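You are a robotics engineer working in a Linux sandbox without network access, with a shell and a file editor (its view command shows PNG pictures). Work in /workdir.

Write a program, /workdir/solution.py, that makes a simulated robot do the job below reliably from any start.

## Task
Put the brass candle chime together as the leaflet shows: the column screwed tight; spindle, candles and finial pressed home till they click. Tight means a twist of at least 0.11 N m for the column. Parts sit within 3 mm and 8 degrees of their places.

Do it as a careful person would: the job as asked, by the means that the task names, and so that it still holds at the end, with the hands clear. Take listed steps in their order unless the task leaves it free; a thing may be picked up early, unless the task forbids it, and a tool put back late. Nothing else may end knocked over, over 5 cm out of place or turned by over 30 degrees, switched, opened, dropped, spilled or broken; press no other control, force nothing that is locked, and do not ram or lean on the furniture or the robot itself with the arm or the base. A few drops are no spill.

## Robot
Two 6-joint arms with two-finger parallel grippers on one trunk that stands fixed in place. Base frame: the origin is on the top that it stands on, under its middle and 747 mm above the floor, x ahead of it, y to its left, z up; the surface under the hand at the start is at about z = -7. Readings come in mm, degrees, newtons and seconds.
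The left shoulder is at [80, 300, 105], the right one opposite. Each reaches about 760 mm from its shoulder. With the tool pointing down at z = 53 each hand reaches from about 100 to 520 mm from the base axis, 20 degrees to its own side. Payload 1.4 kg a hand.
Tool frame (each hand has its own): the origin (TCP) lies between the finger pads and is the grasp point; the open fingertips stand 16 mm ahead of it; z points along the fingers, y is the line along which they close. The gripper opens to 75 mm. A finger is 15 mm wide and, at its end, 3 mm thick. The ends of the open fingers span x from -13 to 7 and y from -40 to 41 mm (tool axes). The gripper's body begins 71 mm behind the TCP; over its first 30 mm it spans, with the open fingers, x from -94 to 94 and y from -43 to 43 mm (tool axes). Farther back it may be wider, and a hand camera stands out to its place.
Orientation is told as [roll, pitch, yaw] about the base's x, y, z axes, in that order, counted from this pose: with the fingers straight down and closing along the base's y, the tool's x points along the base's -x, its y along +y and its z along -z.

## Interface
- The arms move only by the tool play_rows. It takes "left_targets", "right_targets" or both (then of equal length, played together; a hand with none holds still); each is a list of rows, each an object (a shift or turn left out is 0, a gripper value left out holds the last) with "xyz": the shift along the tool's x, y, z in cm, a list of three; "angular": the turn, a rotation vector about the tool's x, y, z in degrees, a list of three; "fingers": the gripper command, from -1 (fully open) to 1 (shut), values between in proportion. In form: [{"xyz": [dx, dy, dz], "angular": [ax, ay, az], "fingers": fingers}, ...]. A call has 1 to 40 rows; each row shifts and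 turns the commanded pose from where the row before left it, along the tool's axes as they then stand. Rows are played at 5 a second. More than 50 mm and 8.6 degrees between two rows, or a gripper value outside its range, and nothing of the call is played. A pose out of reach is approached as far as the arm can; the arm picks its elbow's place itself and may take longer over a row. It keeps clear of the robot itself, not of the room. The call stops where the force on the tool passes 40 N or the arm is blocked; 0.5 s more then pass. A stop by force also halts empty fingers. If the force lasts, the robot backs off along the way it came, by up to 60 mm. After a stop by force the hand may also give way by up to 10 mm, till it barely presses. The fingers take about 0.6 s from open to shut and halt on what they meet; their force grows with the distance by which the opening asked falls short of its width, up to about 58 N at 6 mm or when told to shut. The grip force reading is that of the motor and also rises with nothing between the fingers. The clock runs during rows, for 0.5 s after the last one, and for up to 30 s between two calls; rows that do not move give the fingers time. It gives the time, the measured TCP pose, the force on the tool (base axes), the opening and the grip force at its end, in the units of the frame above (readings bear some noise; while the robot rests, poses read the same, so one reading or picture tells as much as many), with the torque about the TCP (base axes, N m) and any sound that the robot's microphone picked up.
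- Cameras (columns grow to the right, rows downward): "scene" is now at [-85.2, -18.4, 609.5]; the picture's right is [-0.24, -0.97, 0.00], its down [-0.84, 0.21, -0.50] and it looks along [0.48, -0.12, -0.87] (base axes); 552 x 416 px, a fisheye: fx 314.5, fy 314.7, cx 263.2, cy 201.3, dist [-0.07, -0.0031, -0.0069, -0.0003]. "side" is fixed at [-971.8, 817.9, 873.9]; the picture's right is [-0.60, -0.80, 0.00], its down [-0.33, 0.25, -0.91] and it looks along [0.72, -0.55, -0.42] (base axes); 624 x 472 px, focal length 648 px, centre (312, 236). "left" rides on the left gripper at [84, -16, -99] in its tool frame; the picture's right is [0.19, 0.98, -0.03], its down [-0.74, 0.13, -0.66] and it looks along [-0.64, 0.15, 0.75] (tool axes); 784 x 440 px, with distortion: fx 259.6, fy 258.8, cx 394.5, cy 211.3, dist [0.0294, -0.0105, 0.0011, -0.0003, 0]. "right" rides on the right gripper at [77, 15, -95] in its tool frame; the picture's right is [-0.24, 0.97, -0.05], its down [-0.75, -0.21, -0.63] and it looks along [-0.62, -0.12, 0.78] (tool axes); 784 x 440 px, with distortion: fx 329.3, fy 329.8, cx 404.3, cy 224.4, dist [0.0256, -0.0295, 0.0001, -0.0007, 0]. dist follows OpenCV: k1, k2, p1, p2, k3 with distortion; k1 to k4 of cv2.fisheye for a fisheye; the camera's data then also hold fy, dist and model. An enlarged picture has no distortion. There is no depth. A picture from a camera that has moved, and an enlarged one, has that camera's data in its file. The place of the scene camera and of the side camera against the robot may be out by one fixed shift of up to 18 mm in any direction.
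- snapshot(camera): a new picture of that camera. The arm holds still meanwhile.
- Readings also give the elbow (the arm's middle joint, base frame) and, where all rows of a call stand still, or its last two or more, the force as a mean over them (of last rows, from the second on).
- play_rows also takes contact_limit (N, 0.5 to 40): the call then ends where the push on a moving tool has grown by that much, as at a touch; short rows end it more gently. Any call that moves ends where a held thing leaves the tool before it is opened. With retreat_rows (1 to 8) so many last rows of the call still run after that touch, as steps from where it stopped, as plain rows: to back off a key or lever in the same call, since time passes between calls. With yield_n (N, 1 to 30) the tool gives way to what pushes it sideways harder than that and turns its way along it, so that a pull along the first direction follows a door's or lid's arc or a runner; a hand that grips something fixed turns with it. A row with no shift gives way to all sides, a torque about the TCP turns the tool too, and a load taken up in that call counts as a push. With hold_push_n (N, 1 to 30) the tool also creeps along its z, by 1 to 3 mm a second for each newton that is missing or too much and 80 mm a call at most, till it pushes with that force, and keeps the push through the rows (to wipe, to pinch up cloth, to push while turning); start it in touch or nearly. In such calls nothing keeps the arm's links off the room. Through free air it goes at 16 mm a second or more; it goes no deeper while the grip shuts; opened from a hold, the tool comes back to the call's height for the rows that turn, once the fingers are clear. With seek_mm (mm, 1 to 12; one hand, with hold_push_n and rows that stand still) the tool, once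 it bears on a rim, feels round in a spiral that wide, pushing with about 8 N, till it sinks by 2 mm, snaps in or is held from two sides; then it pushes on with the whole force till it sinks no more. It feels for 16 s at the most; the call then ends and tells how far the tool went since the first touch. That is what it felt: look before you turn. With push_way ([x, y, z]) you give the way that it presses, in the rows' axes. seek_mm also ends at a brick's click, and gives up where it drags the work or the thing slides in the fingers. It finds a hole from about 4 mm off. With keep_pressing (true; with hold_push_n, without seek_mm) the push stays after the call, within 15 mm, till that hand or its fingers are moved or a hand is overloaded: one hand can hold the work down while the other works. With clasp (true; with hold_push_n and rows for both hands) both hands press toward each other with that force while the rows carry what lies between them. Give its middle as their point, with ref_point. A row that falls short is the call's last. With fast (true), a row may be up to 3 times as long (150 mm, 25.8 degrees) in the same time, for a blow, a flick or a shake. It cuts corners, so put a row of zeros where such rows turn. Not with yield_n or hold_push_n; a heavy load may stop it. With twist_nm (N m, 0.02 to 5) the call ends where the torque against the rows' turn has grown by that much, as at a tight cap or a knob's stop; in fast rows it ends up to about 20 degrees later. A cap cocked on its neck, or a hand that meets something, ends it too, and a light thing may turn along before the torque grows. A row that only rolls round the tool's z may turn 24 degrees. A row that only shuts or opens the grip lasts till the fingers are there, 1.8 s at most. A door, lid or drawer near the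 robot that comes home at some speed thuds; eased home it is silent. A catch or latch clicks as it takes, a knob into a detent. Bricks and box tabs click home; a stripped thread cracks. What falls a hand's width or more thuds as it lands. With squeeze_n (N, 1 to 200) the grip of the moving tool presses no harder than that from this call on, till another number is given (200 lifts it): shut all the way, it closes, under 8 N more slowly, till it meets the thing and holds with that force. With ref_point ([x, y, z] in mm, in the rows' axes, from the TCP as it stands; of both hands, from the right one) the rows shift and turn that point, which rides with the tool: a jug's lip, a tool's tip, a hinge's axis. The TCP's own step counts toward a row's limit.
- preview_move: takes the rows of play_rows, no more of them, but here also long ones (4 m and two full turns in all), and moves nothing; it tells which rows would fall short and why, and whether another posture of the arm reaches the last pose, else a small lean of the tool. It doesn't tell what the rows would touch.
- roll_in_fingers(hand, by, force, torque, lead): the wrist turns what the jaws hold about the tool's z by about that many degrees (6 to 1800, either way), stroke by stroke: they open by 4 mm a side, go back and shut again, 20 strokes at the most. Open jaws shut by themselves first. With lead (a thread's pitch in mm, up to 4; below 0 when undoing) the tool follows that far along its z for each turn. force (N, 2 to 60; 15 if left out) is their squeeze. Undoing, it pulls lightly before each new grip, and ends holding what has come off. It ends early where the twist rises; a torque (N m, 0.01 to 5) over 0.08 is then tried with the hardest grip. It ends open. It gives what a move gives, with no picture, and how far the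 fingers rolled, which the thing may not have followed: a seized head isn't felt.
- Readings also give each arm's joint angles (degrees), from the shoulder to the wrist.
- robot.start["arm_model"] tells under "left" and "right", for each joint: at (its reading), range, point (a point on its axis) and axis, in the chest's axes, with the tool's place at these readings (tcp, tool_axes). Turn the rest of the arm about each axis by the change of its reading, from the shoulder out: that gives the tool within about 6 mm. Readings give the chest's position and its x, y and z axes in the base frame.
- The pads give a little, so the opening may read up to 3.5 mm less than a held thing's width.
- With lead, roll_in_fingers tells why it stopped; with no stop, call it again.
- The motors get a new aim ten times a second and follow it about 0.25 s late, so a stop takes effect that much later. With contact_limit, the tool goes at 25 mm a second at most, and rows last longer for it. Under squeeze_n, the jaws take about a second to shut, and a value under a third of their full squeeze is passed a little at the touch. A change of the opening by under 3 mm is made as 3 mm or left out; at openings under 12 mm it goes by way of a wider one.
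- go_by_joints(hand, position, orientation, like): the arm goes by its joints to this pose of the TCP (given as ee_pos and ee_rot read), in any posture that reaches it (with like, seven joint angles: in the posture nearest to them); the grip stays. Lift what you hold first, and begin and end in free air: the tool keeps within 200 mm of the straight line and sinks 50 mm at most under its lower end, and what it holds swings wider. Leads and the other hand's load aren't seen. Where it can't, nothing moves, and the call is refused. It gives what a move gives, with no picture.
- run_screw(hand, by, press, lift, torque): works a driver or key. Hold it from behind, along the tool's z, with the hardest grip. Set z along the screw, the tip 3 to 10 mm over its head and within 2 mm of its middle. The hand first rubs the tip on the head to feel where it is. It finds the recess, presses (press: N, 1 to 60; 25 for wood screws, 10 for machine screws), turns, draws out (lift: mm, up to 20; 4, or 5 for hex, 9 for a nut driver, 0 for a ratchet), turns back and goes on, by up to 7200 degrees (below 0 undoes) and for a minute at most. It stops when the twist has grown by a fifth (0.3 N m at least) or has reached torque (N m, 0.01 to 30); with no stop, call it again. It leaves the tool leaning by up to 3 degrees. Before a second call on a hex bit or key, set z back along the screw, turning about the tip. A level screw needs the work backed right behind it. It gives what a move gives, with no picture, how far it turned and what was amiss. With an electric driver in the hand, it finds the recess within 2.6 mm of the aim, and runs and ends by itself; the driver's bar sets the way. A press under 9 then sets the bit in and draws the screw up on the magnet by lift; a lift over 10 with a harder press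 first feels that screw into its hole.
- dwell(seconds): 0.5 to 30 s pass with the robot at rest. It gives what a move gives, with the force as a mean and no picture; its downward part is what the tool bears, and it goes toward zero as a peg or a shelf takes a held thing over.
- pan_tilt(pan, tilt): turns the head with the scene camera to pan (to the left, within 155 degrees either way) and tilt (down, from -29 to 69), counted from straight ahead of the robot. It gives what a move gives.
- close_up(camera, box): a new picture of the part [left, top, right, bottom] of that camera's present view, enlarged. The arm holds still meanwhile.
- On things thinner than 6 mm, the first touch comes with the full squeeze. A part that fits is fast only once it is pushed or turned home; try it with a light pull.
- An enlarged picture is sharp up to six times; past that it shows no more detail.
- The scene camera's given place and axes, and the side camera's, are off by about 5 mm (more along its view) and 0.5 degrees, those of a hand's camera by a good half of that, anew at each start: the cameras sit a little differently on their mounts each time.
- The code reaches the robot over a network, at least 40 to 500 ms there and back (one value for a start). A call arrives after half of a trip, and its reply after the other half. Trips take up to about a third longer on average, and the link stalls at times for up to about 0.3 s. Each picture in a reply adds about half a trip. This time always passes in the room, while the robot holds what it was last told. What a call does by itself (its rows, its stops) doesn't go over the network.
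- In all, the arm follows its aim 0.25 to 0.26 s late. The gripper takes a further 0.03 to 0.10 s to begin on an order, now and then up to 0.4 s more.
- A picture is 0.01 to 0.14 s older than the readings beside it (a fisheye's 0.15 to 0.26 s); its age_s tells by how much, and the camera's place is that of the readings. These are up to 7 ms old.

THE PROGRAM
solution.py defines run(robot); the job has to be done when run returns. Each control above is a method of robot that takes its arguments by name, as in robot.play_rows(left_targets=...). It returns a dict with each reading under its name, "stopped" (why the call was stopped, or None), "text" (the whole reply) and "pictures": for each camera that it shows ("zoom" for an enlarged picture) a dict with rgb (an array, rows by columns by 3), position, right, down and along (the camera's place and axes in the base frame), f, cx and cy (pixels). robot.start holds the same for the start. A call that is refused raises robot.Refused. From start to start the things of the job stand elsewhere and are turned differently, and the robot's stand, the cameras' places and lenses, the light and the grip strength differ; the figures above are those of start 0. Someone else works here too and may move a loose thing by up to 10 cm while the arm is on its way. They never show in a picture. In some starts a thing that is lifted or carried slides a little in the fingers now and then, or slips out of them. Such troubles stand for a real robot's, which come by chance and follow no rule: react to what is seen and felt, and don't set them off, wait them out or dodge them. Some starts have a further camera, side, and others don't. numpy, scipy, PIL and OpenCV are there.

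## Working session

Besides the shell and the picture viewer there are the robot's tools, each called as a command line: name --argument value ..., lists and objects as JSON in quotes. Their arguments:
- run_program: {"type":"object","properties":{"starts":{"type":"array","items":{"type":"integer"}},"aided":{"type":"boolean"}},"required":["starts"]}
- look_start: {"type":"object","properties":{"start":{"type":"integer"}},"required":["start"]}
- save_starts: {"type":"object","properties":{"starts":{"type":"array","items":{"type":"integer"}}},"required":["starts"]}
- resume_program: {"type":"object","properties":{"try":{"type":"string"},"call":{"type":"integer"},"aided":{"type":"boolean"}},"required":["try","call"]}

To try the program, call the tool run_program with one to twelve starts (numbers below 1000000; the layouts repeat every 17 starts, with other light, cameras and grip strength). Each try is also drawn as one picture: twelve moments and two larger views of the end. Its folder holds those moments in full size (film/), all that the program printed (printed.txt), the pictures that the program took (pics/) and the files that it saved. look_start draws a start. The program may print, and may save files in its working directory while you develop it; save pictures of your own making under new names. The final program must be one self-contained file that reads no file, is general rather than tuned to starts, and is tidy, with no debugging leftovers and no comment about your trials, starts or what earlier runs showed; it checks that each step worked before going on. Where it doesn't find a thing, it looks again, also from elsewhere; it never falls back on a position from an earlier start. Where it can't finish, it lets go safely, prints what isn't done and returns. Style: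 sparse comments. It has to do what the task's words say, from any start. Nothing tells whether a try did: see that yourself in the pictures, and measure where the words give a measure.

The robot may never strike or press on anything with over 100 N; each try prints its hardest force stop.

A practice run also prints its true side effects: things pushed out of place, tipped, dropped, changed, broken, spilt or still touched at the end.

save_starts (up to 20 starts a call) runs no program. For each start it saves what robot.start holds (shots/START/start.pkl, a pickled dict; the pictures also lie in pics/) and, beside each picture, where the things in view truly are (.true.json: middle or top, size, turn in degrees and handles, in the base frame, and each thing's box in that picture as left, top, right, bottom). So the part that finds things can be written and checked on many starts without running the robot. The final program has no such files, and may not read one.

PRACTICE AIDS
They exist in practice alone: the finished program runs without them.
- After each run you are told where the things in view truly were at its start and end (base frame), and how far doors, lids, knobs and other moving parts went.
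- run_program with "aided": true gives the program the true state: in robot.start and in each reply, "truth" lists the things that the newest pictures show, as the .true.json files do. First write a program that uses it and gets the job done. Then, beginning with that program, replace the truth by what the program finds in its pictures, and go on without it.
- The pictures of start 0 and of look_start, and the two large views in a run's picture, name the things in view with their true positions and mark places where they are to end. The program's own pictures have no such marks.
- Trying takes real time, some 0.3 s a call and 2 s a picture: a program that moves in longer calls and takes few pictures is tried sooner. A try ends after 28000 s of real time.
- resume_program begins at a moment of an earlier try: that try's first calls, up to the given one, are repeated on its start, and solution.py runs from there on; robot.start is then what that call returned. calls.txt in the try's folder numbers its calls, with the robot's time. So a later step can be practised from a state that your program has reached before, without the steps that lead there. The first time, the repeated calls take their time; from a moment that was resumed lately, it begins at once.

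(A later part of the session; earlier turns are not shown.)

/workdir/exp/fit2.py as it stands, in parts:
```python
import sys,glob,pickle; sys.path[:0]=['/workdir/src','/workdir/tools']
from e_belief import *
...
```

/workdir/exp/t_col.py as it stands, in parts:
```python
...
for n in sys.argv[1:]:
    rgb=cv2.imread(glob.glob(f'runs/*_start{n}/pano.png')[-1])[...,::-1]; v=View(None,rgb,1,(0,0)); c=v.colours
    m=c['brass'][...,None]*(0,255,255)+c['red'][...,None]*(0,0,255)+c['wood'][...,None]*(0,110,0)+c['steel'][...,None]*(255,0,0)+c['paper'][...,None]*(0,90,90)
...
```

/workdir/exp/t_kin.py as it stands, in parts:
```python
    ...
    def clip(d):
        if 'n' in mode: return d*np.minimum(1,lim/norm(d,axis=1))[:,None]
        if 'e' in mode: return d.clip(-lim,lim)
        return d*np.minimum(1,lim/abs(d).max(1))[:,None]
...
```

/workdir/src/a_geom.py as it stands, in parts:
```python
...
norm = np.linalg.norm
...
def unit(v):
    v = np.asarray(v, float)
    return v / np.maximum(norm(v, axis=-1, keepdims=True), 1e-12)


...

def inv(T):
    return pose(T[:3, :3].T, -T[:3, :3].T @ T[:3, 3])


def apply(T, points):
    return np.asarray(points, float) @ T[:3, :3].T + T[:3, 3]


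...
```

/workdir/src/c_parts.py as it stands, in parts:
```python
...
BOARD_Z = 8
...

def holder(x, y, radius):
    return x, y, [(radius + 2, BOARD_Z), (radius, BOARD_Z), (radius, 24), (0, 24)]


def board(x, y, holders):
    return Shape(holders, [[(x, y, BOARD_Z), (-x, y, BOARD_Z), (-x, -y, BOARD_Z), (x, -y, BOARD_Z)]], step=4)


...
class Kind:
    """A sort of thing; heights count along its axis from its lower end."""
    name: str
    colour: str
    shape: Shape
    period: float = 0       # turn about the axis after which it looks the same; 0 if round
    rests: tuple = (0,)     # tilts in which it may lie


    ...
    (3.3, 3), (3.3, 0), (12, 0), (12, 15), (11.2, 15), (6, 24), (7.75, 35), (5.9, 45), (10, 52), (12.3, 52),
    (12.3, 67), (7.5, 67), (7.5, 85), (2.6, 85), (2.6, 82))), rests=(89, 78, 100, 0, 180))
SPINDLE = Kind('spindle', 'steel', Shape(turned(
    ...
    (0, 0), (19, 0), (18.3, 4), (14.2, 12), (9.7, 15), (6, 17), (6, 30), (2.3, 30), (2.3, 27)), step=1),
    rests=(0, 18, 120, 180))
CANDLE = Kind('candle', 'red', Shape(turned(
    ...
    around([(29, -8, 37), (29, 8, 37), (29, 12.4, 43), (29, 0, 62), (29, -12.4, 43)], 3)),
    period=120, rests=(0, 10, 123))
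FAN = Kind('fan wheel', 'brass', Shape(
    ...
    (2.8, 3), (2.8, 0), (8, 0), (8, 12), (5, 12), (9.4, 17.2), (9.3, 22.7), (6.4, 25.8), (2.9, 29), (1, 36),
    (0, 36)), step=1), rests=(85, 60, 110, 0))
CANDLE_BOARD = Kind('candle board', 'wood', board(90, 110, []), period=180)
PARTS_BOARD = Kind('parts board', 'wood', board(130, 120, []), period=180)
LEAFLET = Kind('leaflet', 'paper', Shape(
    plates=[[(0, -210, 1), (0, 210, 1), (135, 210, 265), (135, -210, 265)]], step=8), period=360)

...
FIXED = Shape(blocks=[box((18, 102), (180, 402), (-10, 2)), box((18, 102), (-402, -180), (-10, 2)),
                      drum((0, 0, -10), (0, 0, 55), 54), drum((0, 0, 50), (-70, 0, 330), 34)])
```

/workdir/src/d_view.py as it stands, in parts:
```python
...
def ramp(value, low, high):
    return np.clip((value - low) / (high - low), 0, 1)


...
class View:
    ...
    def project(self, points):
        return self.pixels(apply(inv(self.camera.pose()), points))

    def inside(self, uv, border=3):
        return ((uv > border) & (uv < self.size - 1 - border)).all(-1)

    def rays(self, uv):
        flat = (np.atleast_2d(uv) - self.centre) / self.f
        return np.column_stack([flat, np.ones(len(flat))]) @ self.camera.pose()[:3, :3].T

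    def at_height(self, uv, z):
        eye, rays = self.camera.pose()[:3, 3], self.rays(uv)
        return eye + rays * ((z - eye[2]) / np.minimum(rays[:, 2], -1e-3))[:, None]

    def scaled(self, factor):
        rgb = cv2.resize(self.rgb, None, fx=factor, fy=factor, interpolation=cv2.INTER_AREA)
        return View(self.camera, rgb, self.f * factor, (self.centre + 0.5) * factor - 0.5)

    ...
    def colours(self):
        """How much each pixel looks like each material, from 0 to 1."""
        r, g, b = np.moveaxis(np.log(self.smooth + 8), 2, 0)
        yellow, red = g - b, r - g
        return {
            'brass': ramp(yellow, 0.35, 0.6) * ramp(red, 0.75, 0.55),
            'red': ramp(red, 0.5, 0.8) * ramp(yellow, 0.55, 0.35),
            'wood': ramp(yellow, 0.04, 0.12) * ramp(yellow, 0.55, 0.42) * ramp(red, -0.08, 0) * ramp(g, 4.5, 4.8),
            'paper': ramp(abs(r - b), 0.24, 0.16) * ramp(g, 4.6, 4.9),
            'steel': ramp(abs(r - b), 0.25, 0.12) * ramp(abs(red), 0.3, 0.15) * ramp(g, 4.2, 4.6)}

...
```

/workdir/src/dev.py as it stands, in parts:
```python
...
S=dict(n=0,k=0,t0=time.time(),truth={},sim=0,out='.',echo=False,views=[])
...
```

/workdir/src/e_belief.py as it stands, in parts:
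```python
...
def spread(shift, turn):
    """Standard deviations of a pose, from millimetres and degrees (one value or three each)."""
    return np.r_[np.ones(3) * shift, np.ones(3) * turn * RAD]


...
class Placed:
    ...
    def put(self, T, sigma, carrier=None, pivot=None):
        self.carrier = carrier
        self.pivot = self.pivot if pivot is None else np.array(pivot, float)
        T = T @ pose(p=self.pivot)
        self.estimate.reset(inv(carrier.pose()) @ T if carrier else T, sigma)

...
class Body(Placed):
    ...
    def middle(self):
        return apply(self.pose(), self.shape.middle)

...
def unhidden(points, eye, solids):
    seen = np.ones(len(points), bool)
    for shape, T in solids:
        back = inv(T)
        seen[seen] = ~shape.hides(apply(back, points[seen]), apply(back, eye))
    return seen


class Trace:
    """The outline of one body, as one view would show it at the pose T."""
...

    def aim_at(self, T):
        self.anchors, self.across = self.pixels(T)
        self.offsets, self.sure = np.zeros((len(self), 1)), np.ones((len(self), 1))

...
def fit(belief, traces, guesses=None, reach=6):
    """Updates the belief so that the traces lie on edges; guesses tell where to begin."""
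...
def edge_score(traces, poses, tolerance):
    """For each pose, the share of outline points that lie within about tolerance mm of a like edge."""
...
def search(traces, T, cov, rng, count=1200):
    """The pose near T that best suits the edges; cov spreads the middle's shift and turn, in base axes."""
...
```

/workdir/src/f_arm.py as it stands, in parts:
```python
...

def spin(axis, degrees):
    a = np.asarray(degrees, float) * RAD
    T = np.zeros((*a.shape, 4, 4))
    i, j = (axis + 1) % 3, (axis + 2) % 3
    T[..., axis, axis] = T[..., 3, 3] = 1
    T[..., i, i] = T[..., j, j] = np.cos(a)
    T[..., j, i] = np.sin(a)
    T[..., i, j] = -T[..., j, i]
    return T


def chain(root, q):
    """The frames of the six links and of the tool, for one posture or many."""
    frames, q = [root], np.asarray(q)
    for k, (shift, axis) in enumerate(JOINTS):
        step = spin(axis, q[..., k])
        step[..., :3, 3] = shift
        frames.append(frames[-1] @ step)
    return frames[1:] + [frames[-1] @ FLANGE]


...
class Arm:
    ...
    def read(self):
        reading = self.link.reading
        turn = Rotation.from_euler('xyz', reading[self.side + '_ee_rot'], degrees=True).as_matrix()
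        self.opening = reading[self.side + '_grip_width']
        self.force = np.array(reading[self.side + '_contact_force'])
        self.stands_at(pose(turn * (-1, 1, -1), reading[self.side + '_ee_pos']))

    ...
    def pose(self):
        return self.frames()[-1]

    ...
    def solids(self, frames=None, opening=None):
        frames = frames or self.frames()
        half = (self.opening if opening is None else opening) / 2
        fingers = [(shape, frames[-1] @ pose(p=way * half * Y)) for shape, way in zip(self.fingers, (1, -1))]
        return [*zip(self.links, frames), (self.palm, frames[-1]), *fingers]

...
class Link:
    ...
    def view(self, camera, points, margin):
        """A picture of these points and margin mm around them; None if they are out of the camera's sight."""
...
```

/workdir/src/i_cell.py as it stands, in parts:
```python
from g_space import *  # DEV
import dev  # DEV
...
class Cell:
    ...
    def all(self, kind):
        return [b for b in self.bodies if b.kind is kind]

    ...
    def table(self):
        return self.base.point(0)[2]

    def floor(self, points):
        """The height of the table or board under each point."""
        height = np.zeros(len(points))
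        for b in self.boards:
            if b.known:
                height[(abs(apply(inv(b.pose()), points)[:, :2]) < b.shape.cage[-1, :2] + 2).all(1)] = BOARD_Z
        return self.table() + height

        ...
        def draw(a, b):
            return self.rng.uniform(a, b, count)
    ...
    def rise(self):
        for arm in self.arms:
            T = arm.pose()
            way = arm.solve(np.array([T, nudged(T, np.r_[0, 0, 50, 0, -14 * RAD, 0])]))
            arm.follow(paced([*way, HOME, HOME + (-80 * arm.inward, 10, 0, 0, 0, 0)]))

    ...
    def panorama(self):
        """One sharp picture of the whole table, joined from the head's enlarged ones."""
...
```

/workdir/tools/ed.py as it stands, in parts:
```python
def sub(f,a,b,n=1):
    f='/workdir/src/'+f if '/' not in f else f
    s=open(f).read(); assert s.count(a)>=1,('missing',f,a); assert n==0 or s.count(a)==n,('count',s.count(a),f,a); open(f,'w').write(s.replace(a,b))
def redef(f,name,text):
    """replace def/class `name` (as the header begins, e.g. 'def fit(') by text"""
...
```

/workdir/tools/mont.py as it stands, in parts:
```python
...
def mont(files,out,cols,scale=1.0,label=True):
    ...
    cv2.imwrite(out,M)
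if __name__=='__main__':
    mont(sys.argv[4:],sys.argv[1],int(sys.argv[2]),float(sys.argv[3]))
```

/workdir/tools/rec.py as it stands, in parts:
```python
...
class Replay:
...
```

View /workdir/v/a.png

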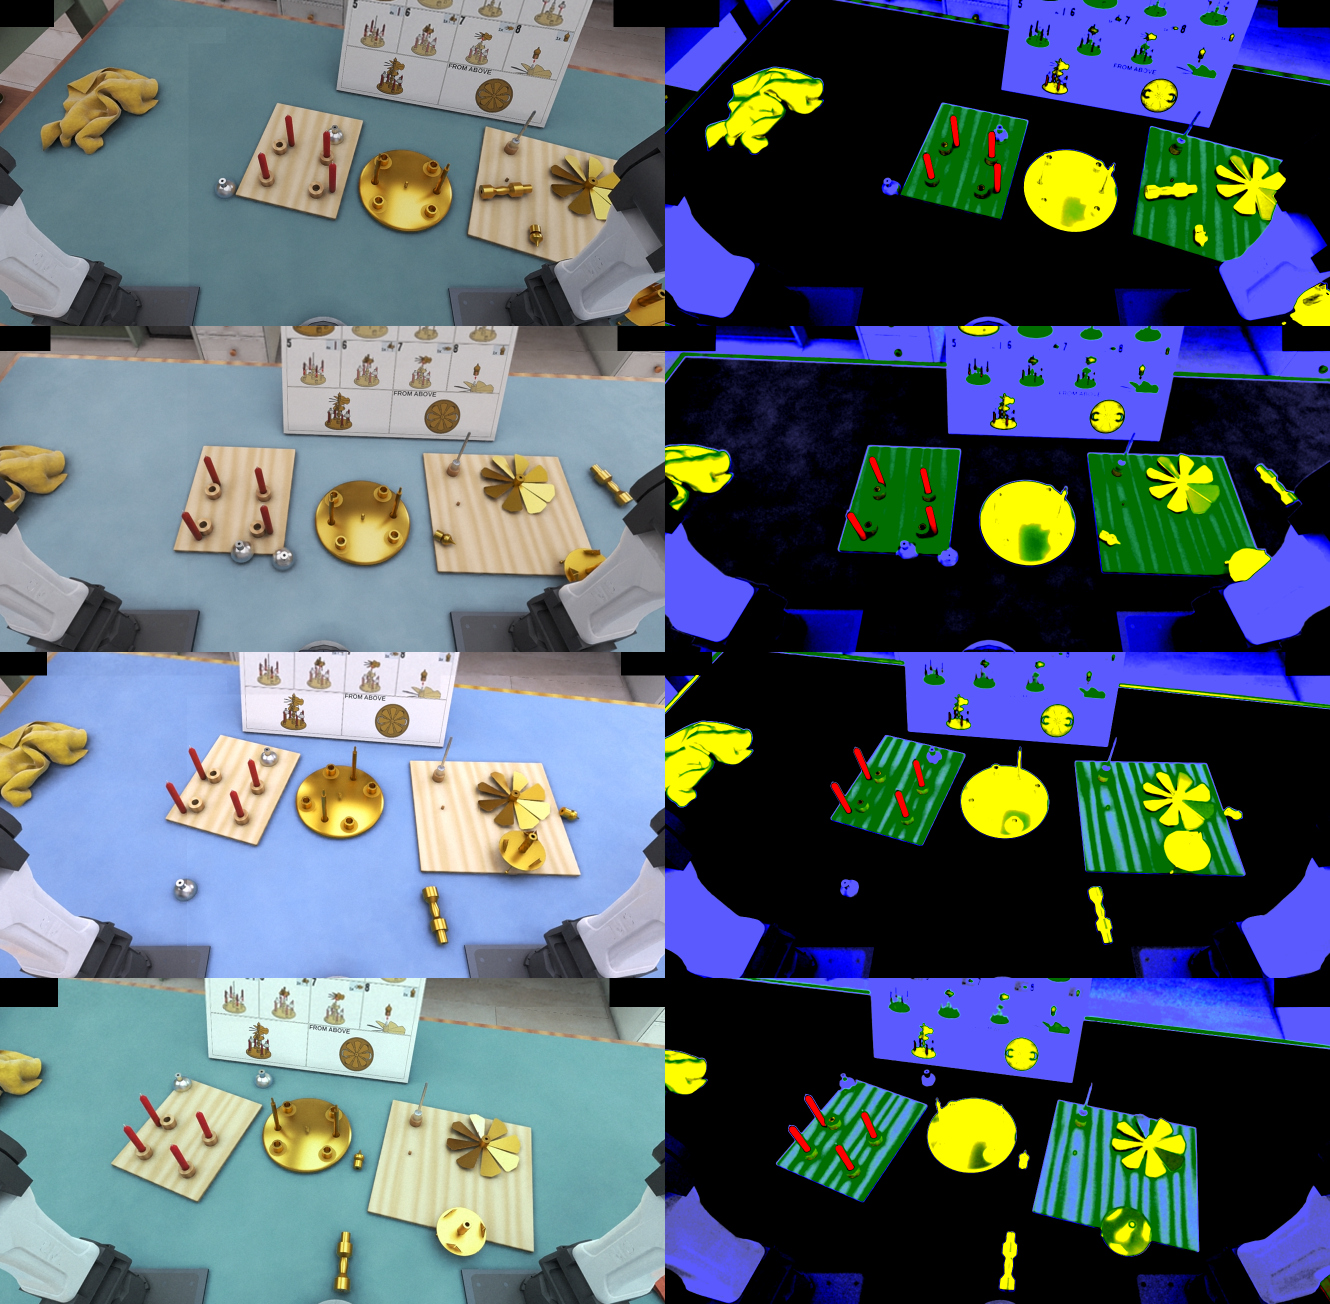

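```bash
cd /workdir; python3 - <<'E'
import sys; sys.path.insert(0,'tools')
from ed import *
redef('c_parts.py','def holder(','''def holder(x, y, radius, top=24):
    return x, y, [(radius + 2, BOARD_Z), (radius, BOARD_Z), (radius, top), (0, top)]''')
sub('c_parts.py',"CANDLE_BOARD = Kind('candle board', 'wood', board(90, 110, []), period=180)","""CANDLE_BOARD = Kind('candle board', 'wood', board(90, 110, [holder(x, y, 13) for x in (-45, 45) for y in (-70, 0)]),
                    period=360)""")
sub('c_parts.py',"board(130, 120, []), period=180)","board(130, 120, [holder(-80, 70, 11), holder(-80, 0, 2.5, 17)]), period=360)")
sub('c_parts.py',"LEAFLET = Kind('leaflet', 'paper', Shape(\n    plates=[[(0, -210, 1), (0, 210, 1), (135, 210, 265), (135, -210, 265)]]","LEAFLET = Kind('leaflet', 'grey', Shape(\n    plates=[[(0, -210, 5), (0, 210, 5), (150, 210, 265), (150, -210, 265)]]")
sub('c_parts.py',"'steel'","'grey'",0)
sub('c_parts.py',"rests=(89, 78, 100, 0, 180)","rests=(89, 0, 180)")
sub('c_parts.py',"rests=(0, 18, 120, 180)","rests=(0, 115, 180)")
sub('c_parts.py',"rests=(0, 10, 123)","rests=(0, 123, 85)")
sub('c_parts.py',"rests=(85, 60, 110, 0)","rests=(85, 0)")
sub('c_parts.py',"    rests: tuple = (0,)     # tilts in which it may lie\n",'''    rests: tuple = (0,)     # tilts in which it may lie, the likeliest first

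    @property
    def flat(self):
        return self.shape.radius > 90

    @property
    def lean(self):
        """By about how many degrees the edge of a board may tip it."""
        return 0.01 if self.flat else 260 / self.shape.radius

    def attitudes(self, tilt):
        step = np.clip(420 / self.shape.radius, 2.5, 15)
        yaws = np.arange(0, 360 if tilt % 180 else self.period or 1, step)
        rolls = {0, self.period / 2} if tilt % 180 else {0}
        return [spin(2, yaw) @ spin(1, tilt) @ spin(2, roll) @ pose(p=-self.shape.middle)
                for yaw in yaws for roll in rolls]
''')
s=open('src/f_arm.py').read(); i=s.index('def spin('); j=s.index('def chain('); sp=s[i:j]; open('src/f_arm.py','w').write(s[:i]+s[j:])
sub('a_geom.py','def inv(T):',sp+'def inv(T):')
sub('d_view.py',"""            'paper': ramp(abs(r - b), 0.24, 0.16) * ramp(g, 4.6, 4.9),
            'steel': ramp(abs(r - b), 0.25, 0.12) * ramp(abs(red), 0.3, 0.15) * ramp(g, 4.2, 4.6)}""","""            'grey': ramp(abs(r - b), 0.25, 0.12) * ramp(abs(red), 0.3, 0.15) * ramp(g, 4.1, 4.5)}""")
sub('d_view.py',"ramp(yellow, 0.35, 0.6) * ramp(red, 0.75, 0.55)","ramp(yellow, 0.28, 0.5) * ramp(red, 0.75, 0.55)")
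redef('d_view.py','def scaled(','')
redef('d_view.py','def at_height(','')
redef('d_view.py','def rays(','''    def colour_at(self, colour, points):
        """How much the picture looks like that material at each point; NaN outside it."""
        uv = self.project(points)
        u, v = np.moveaxis(uv.clip(0, self.size - 1).round().astype(int), -1, 0)
        return np.where(self.inside(uv), self.colours[colour][v, u], np.nan)''')
sub('e_belief.py','''    def aim_at(self, T):''','''    def likeness(self, T):
        inner = apply(T, 0.65 * self.points + 0.35 * self.body.shape.middle)
        return np.nan_to_num(self.view.colour_at(self.body.kind.colour, inner)).mean()

    def aim_at(self, T):''')
E
cat > src/h_find.py <<'E'
from g_space import *  # DEV
import dev  # DEV


# ---------------------------------------------------------------- finding things anywhere in a picture

def table_grid(step, z):
    return np.stack(np.meshgrid(np.arange(-90, 760, step), np.arange(-760, 760, step), [z]), -1)[:, :, 0]


def seed_places(view, kind, height, step, covered):
    """Places at that height round which the picture has more of the kind's colour than near by."""
    grid = table_grid(step, height)
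    colour = view.colour_at(kind.colour, grid)
    likely = colour > 0
    colour[likely] *= ~covered(grid[likely])
    width = round(np.median(np.ptp(kind.shape.cage, axis=0)) * 0.8 / step) | 1
    amount = ndimage.uniform_filter(np.nan_to_num(colour), width)
    return grid[amount > np.maximum(0.2, 0.6 * ndimage.maximum_filter(amount, width))]


def likely_poses(view, body, table, solids, tilts, covered, rng):
    """The most likely distinct poses of the body in this view, best first."""
    kind, shape, rough = body.kind, body.shape, []
    step = max(3, shape.radius / 20)
    for tilt in tilts:
        attitudes = kind.attitudes(tilt)
        height = shape.middle[2] if kind.flat else BOARD_Z / 2 - apply(attitudes[0], shape.skin)[:, 2].min()
        seeds = seed_places(view, kind, table + height, step, covered)
        patches = np.floor(seeds[:, :2] / (70 + shape.radius)) @ (1, 100)
        for patch in np.unique(patches):
            places = seeds[patches == patch]
            for attitude in attitudes:
                poses = np.tile(attitude, (len(places) + 1, 1, 1))
                poses[:, :3, 3] += [places.mean(0), *places]
                trace = Trace(view, body, poses[0], (), 100)
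                if trace.share > 0.3:
                    scores = edge_score([trace], poses, 1.5 * step)
                    T = poses[scores.argmax()]
                    rough.append((scores.max() * (0.6 + trace.likeness(T)) * (1 + trace.share), T))
    tried, found = [], []
    doubt = np.diag(spread((step, step, 3), (kind.lean + 0.5, kind.lean + 0.5, 200 / shape.radius)) ** 2)
    for _, T in sorted(rough, key=lambda pair: -pair[0]):
        mark = np.r_[apply(T, shape.middle) / (0.4 * shape.radius), T[:3, 2] * 2, T[:3, 0] * 3 * bool(kind.period)]
        if len(tried) < 10 and all(norm(mark - other) > 1 for other in tried):
            tried.append(mark)
            for scale in (1, 0.15):
                trace = Trace(view, body, T, solids)
                if len(trace) < 20 or trace.share < 0.3:
                    break
                T, score = search([trace], T, scale * doubt, rng, 700)
            else:
                found.append((score * min(0.4 + trace.likeness(T), 1) * min(0.4 + trace.share, 1), T))
    return sorted(found, key=lambda pair: -pair[0])
E
sed -i 's/^from g_space import \*  # DEV/from h_find import *  # DEV/' src/i_cell.py
cat > exp/t_find.py <<'E'
import sys; sys.path[:0]=['/workdir/src','/workdir/tools']
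from i_cell import *; import rec,pickle,glob,time
from mont import mont
dev.S['out']='/tmp'
def setup(run):
    R=rec.Replay(run); c=Cell(R); c.rise(); v=c.panorama()
    truth=R.L[R.i+1][3]['truth']; truth=truth+[t for t in R.start['truth'] if not any(u['name']==t['name'] and norm(np.subtract(u['centre'],t['centre']))<5 for u in truth)]
    return c,v,truth
if __name__=='__main__':
  ims=[]
  for n in sys.argv[1:]:
    c,v,truth=setup(glob.glob(f'runs/*_start{n}')[-1]); table=-7; line_=[]; off=0
    for b in [c.base]+[b for b in c.bodies if b is not c.base]:
        t0=time.process_time(); eye=v.camera.pose()[:3,3]
        cover=c.solids([o for o in c.bodies if o.kind.colour!=b.kind.colour and o.kind is not LEAFLET])+[(FIXED,np.eye(4))]
        covered=lambda p:~unhidden(eye+(p-eye)*((table-1-eye[2])/(p[:,2:]-eye[2])),eye,cover)
        F=likely_poses(v,b,table,c.solids(c.boards),b.kind.rests[:1],covered,c.rng)
        tt=[np.array(t['centre']) for t in truth if t['name'].endswith(b.kind.name)]
        def good(T):
            m=apply(T,b.shape.middle)-off
            return any(norm(np.cross(unit(m+off-eye),t-m))<(35 if b.kind.flat else 8) for t in tt)
        line_.append('%s %s|%s %.1fs'%(b.kind.name[:3],max(['%.2f'%s for s,T in F if good(T)],default='----'),max(['%.2f'%s for s,T in F if not good(T)],default='-'),time.process_time()-t0))
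        G=[T for s,T in F if good(T)]
        if G:
            b.put(G[0],spread(20,(b.kind.lean,b.kind.lean,5))); tr=[Trace(v,b,G[0],c.solids(c.boards))]; fit(c.belief,tr); b.known=True
            if b is c.base: table=c.table(); off=b.middle()-tt[0]
    print(n,'; '.join(line_))
    ims+=[dev.draw([Trace(v,b,b.pose(),[]) for b in c.bodies if b.known])[0][200:,150:]]
  mont(ims[:3],'v/a.png',1,.7)
E
python3 exp/t_find.py 20 21 22 23 24 26 27 28 29 30 31 32
```

```text
20 bas 0.67|0.22 0.7s; lea 0.79|0.61 1.2s; par 0.73|0.37 0.8s; can 0.76|0.18 0.6s; fan 0.82|0.26 0.3s; car ----|0.32 0.3s; col 0.57|0.31 0.5s; can 0.78|0.15 0.1s; can 0.76|0.13 0.1s; can 0.74|0.18 0.0s; can 0.77|0.44 0.0s; fin 0.53|0.39 0.4s; bel 0.78|0.29 0.2s; bel 0.67|0.30 0.2s; spi 0.66|0.65 0.4s
21 bas 0.63|0.20 0.8s; lea 0.78|0.50 1.2s; par 0.69|0.39 0.7s; can 0.75|0.21 0.5s; fan 0.70|0.32 0.3s; car ----|0.29 0.4s; col 0.56|0.45 0.7s; can 0.76|0.38 0.1s; can 0.83|0.51 0.1s; can 0.75|0.37 0.1s; can 0.77|0.33 0.1s; fin 0.58|0.43 0.6s; bel 0.67|0.29 0.2s; bel 0.57|0.35 0.2s; spi 0.55|0.65 0.3s
22 bas 0.62|0.23 1.0s; lea 0.93|0.50 1.1s; par 0.64|0.31 1.2s; can 0.67|0.22 0.9s; fan 0.74|0.27 0.3s; car 0.59|0.29 0.3s; col 0.55|0.36 0.6s; can 0.86|0.71 0.1s; can 0.83|0.56 0.1s; can 0.79|0.70 0.0s; can 0.76|- 0.0s; fin 0.56|0.53 0.5s; bel 0.81|0.31 0.2s; bel 0.67|0.31 0.2s; spi 0.59|0.63 0.3s
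23 bas 0.48|- 0.8s; lea 0.75|0.57 1.1s; par 0.87|0.50 0.7s; can 0.68|0.30 0.6s; fan 0.80|0.17 0.2s; car 0.71|0.28 0.2s; col 0.60|0.39 0.6s; can 0.64|0.10 0.1s; can 0.59|0.32 0.1s; can 0.33|0.38 0.0s; can ----|0.37 0.0s; fin 0.69|0.57 0.4s; bel 0.75|0.42 0.2s; bel 0.46|0.38 0.2s; spi 0.70|0.62 0.3s
24 bas 0.68|0.21 0.9s; lea 0.90|0.57 1.2s; par 0.68|0.16 0.7s; can 0.75|0.46 0.4s; fan 0.74|0.34 0.2s; car ----|0.31 0.3s; col 0.57|0.43 0.6s; can 0.79|- 0.1s; can 0.70|0.70 0.0s; can 0.73|0.64 0.0s; can 0.69|0.63 0.0s; fin ----|0.46 0.5s; bel 0.72|0.37 0.4s; bel 0.72|0.36 0.4s; spi 0.69|0.63 0.4s
26 bas 0.59|0.22 0.8s; lea 0.83|0.64 1.0s; par 0.75|0.31 1.5s; can 0.72|0.20 0.9s; fan 0.72|0.25 0.3s; car ----|0.29 0.4s; col 0.43|0.49 0.8s; can 0.77|0.71 0.1s; can 0.73|0.74 0.1s; can 0.75|0.71 0.0s; can 0.64|0.77 0.0s; fin 0.55|0.43 0.6s; bel 0.67|0.30 0.5s; bel 0.66|0.30 0.5s; spi 0.64|0.69 0.5s
27 bas 0.60|0.22 1.0s; lea 0.79|0.53 1.2s; par 0.78|0.15 0.8s; can 0.69|0.24 0.5s; fan 0.69|0.23 0.2s; car ----|0.26 0.3s; col 0.52|0.34 0.5s; can 0.80|0.60 0.1s; can 0.70|0.28 0.1s; can 0.65|0.61 0.0s; can 0.73|0.56 0.0s; fin 0.53|0.39 0.4s; bel 0.73|0.34 0.5s; bel 0.43|0.37 0.5s; spi 0.59|0.71 0.5s
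28 bas 0.67|0.24 1.2s; lea 0.91|0.56 1.6s; par 0.81|0.41 1.5s; can 0.71|0.38 1.4s; fan 0.77|0.34 0.4s; car 0.69|0.30 0.5s; col 0.49|0.33 1.2s; can 0.84|0.66 0.1s; can 0.76|0.73 0.1s; can 0.79|0.71 0.1s; can 0.76|0.52 0.1s; fin 0.56|0.49 0.9s; bel 0.78|0.47 0.6s; bel 0.66|0.28 0.7s; spi 0.40|0.67 0.6s
29 bas 0.62|0.26 0.9s; lea 0.93|0.55 1.2s; par 0.73|0.36 2.0s; can 0.73|0.23 1.2s; fan 0.74|0.29 0.3s; car ----|0.33 0.3s; col 0.54|0.32 0.8s; can 0.80|0.06 0.1s; can 0.79|0.68 0.0s; can 0.79|0.67 0.0s; can 0.78|0.69 0.0s; fin 0.64|0.45 0.6s; bel 0.61|0.66 0.4s; bel 0.61|0.44 0.3s; spi 0.67|0.67 0.4s
30 bas 0.54|0.22 1.0s; lea 0.84|0.48 1.1s; par 0.82|0.34 0.8s; can 0.78|0.27 0.5s; fan 0.81|0.27 0.3s; car 0.70|0.34 0.4s; col 0.53|0.31 0.9s; can 0.82|0.76 0.1s; can 0.80|0.79 0.1s; can 0.65|0.76 0.0s; can ----|0.79 0.0s; fin ----|0.42 0.6s; bel 0.69|0.36 0.2s; bel 0.67|0.32 0.2s; spi 0.60|0.61 0.2s
31 bas 0.67|- 0.8s; lea 0.92|0.52 1.1s; par 0.77|0.20 1.0s; can 0.73|0.18 1.0s; fan 0.76|0.20 0.4s; car 0.75|0.28 0.4s; col 0.53|0.43 0.9s; can 0.81|- 0.1s; can 0.79|- 0.1s; can 0.75|- 0.0s; can 0.76|- 0.0s; fin 0.45|0.36 0.6s; bel 0.70|0.36 0.2s; bel 0.60|0.33 0.2s; spi 0.62|0.66 0.2s
32 bas 0.57|0.19 1.0s; lea 0.70|0.57 1.3s; par 0.77|0.38 1.5s; can 0.78|0.13 1.0s; fan 0.85|0.28 0.3s; car 0.83|0.29 0.4s; col 0.39|0.37 0.7s; can 0.71|0.79 0.1s; can ----|0.78 0.1s; can ----|0.79 0.1s; can ----|0.80 0.1s; fin 0.57|0.47 0.5s; bel 0.73|0.30 0.4s; bel 0.58|0.35 0.4s; spi 0.56|0.66 0.4s
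```

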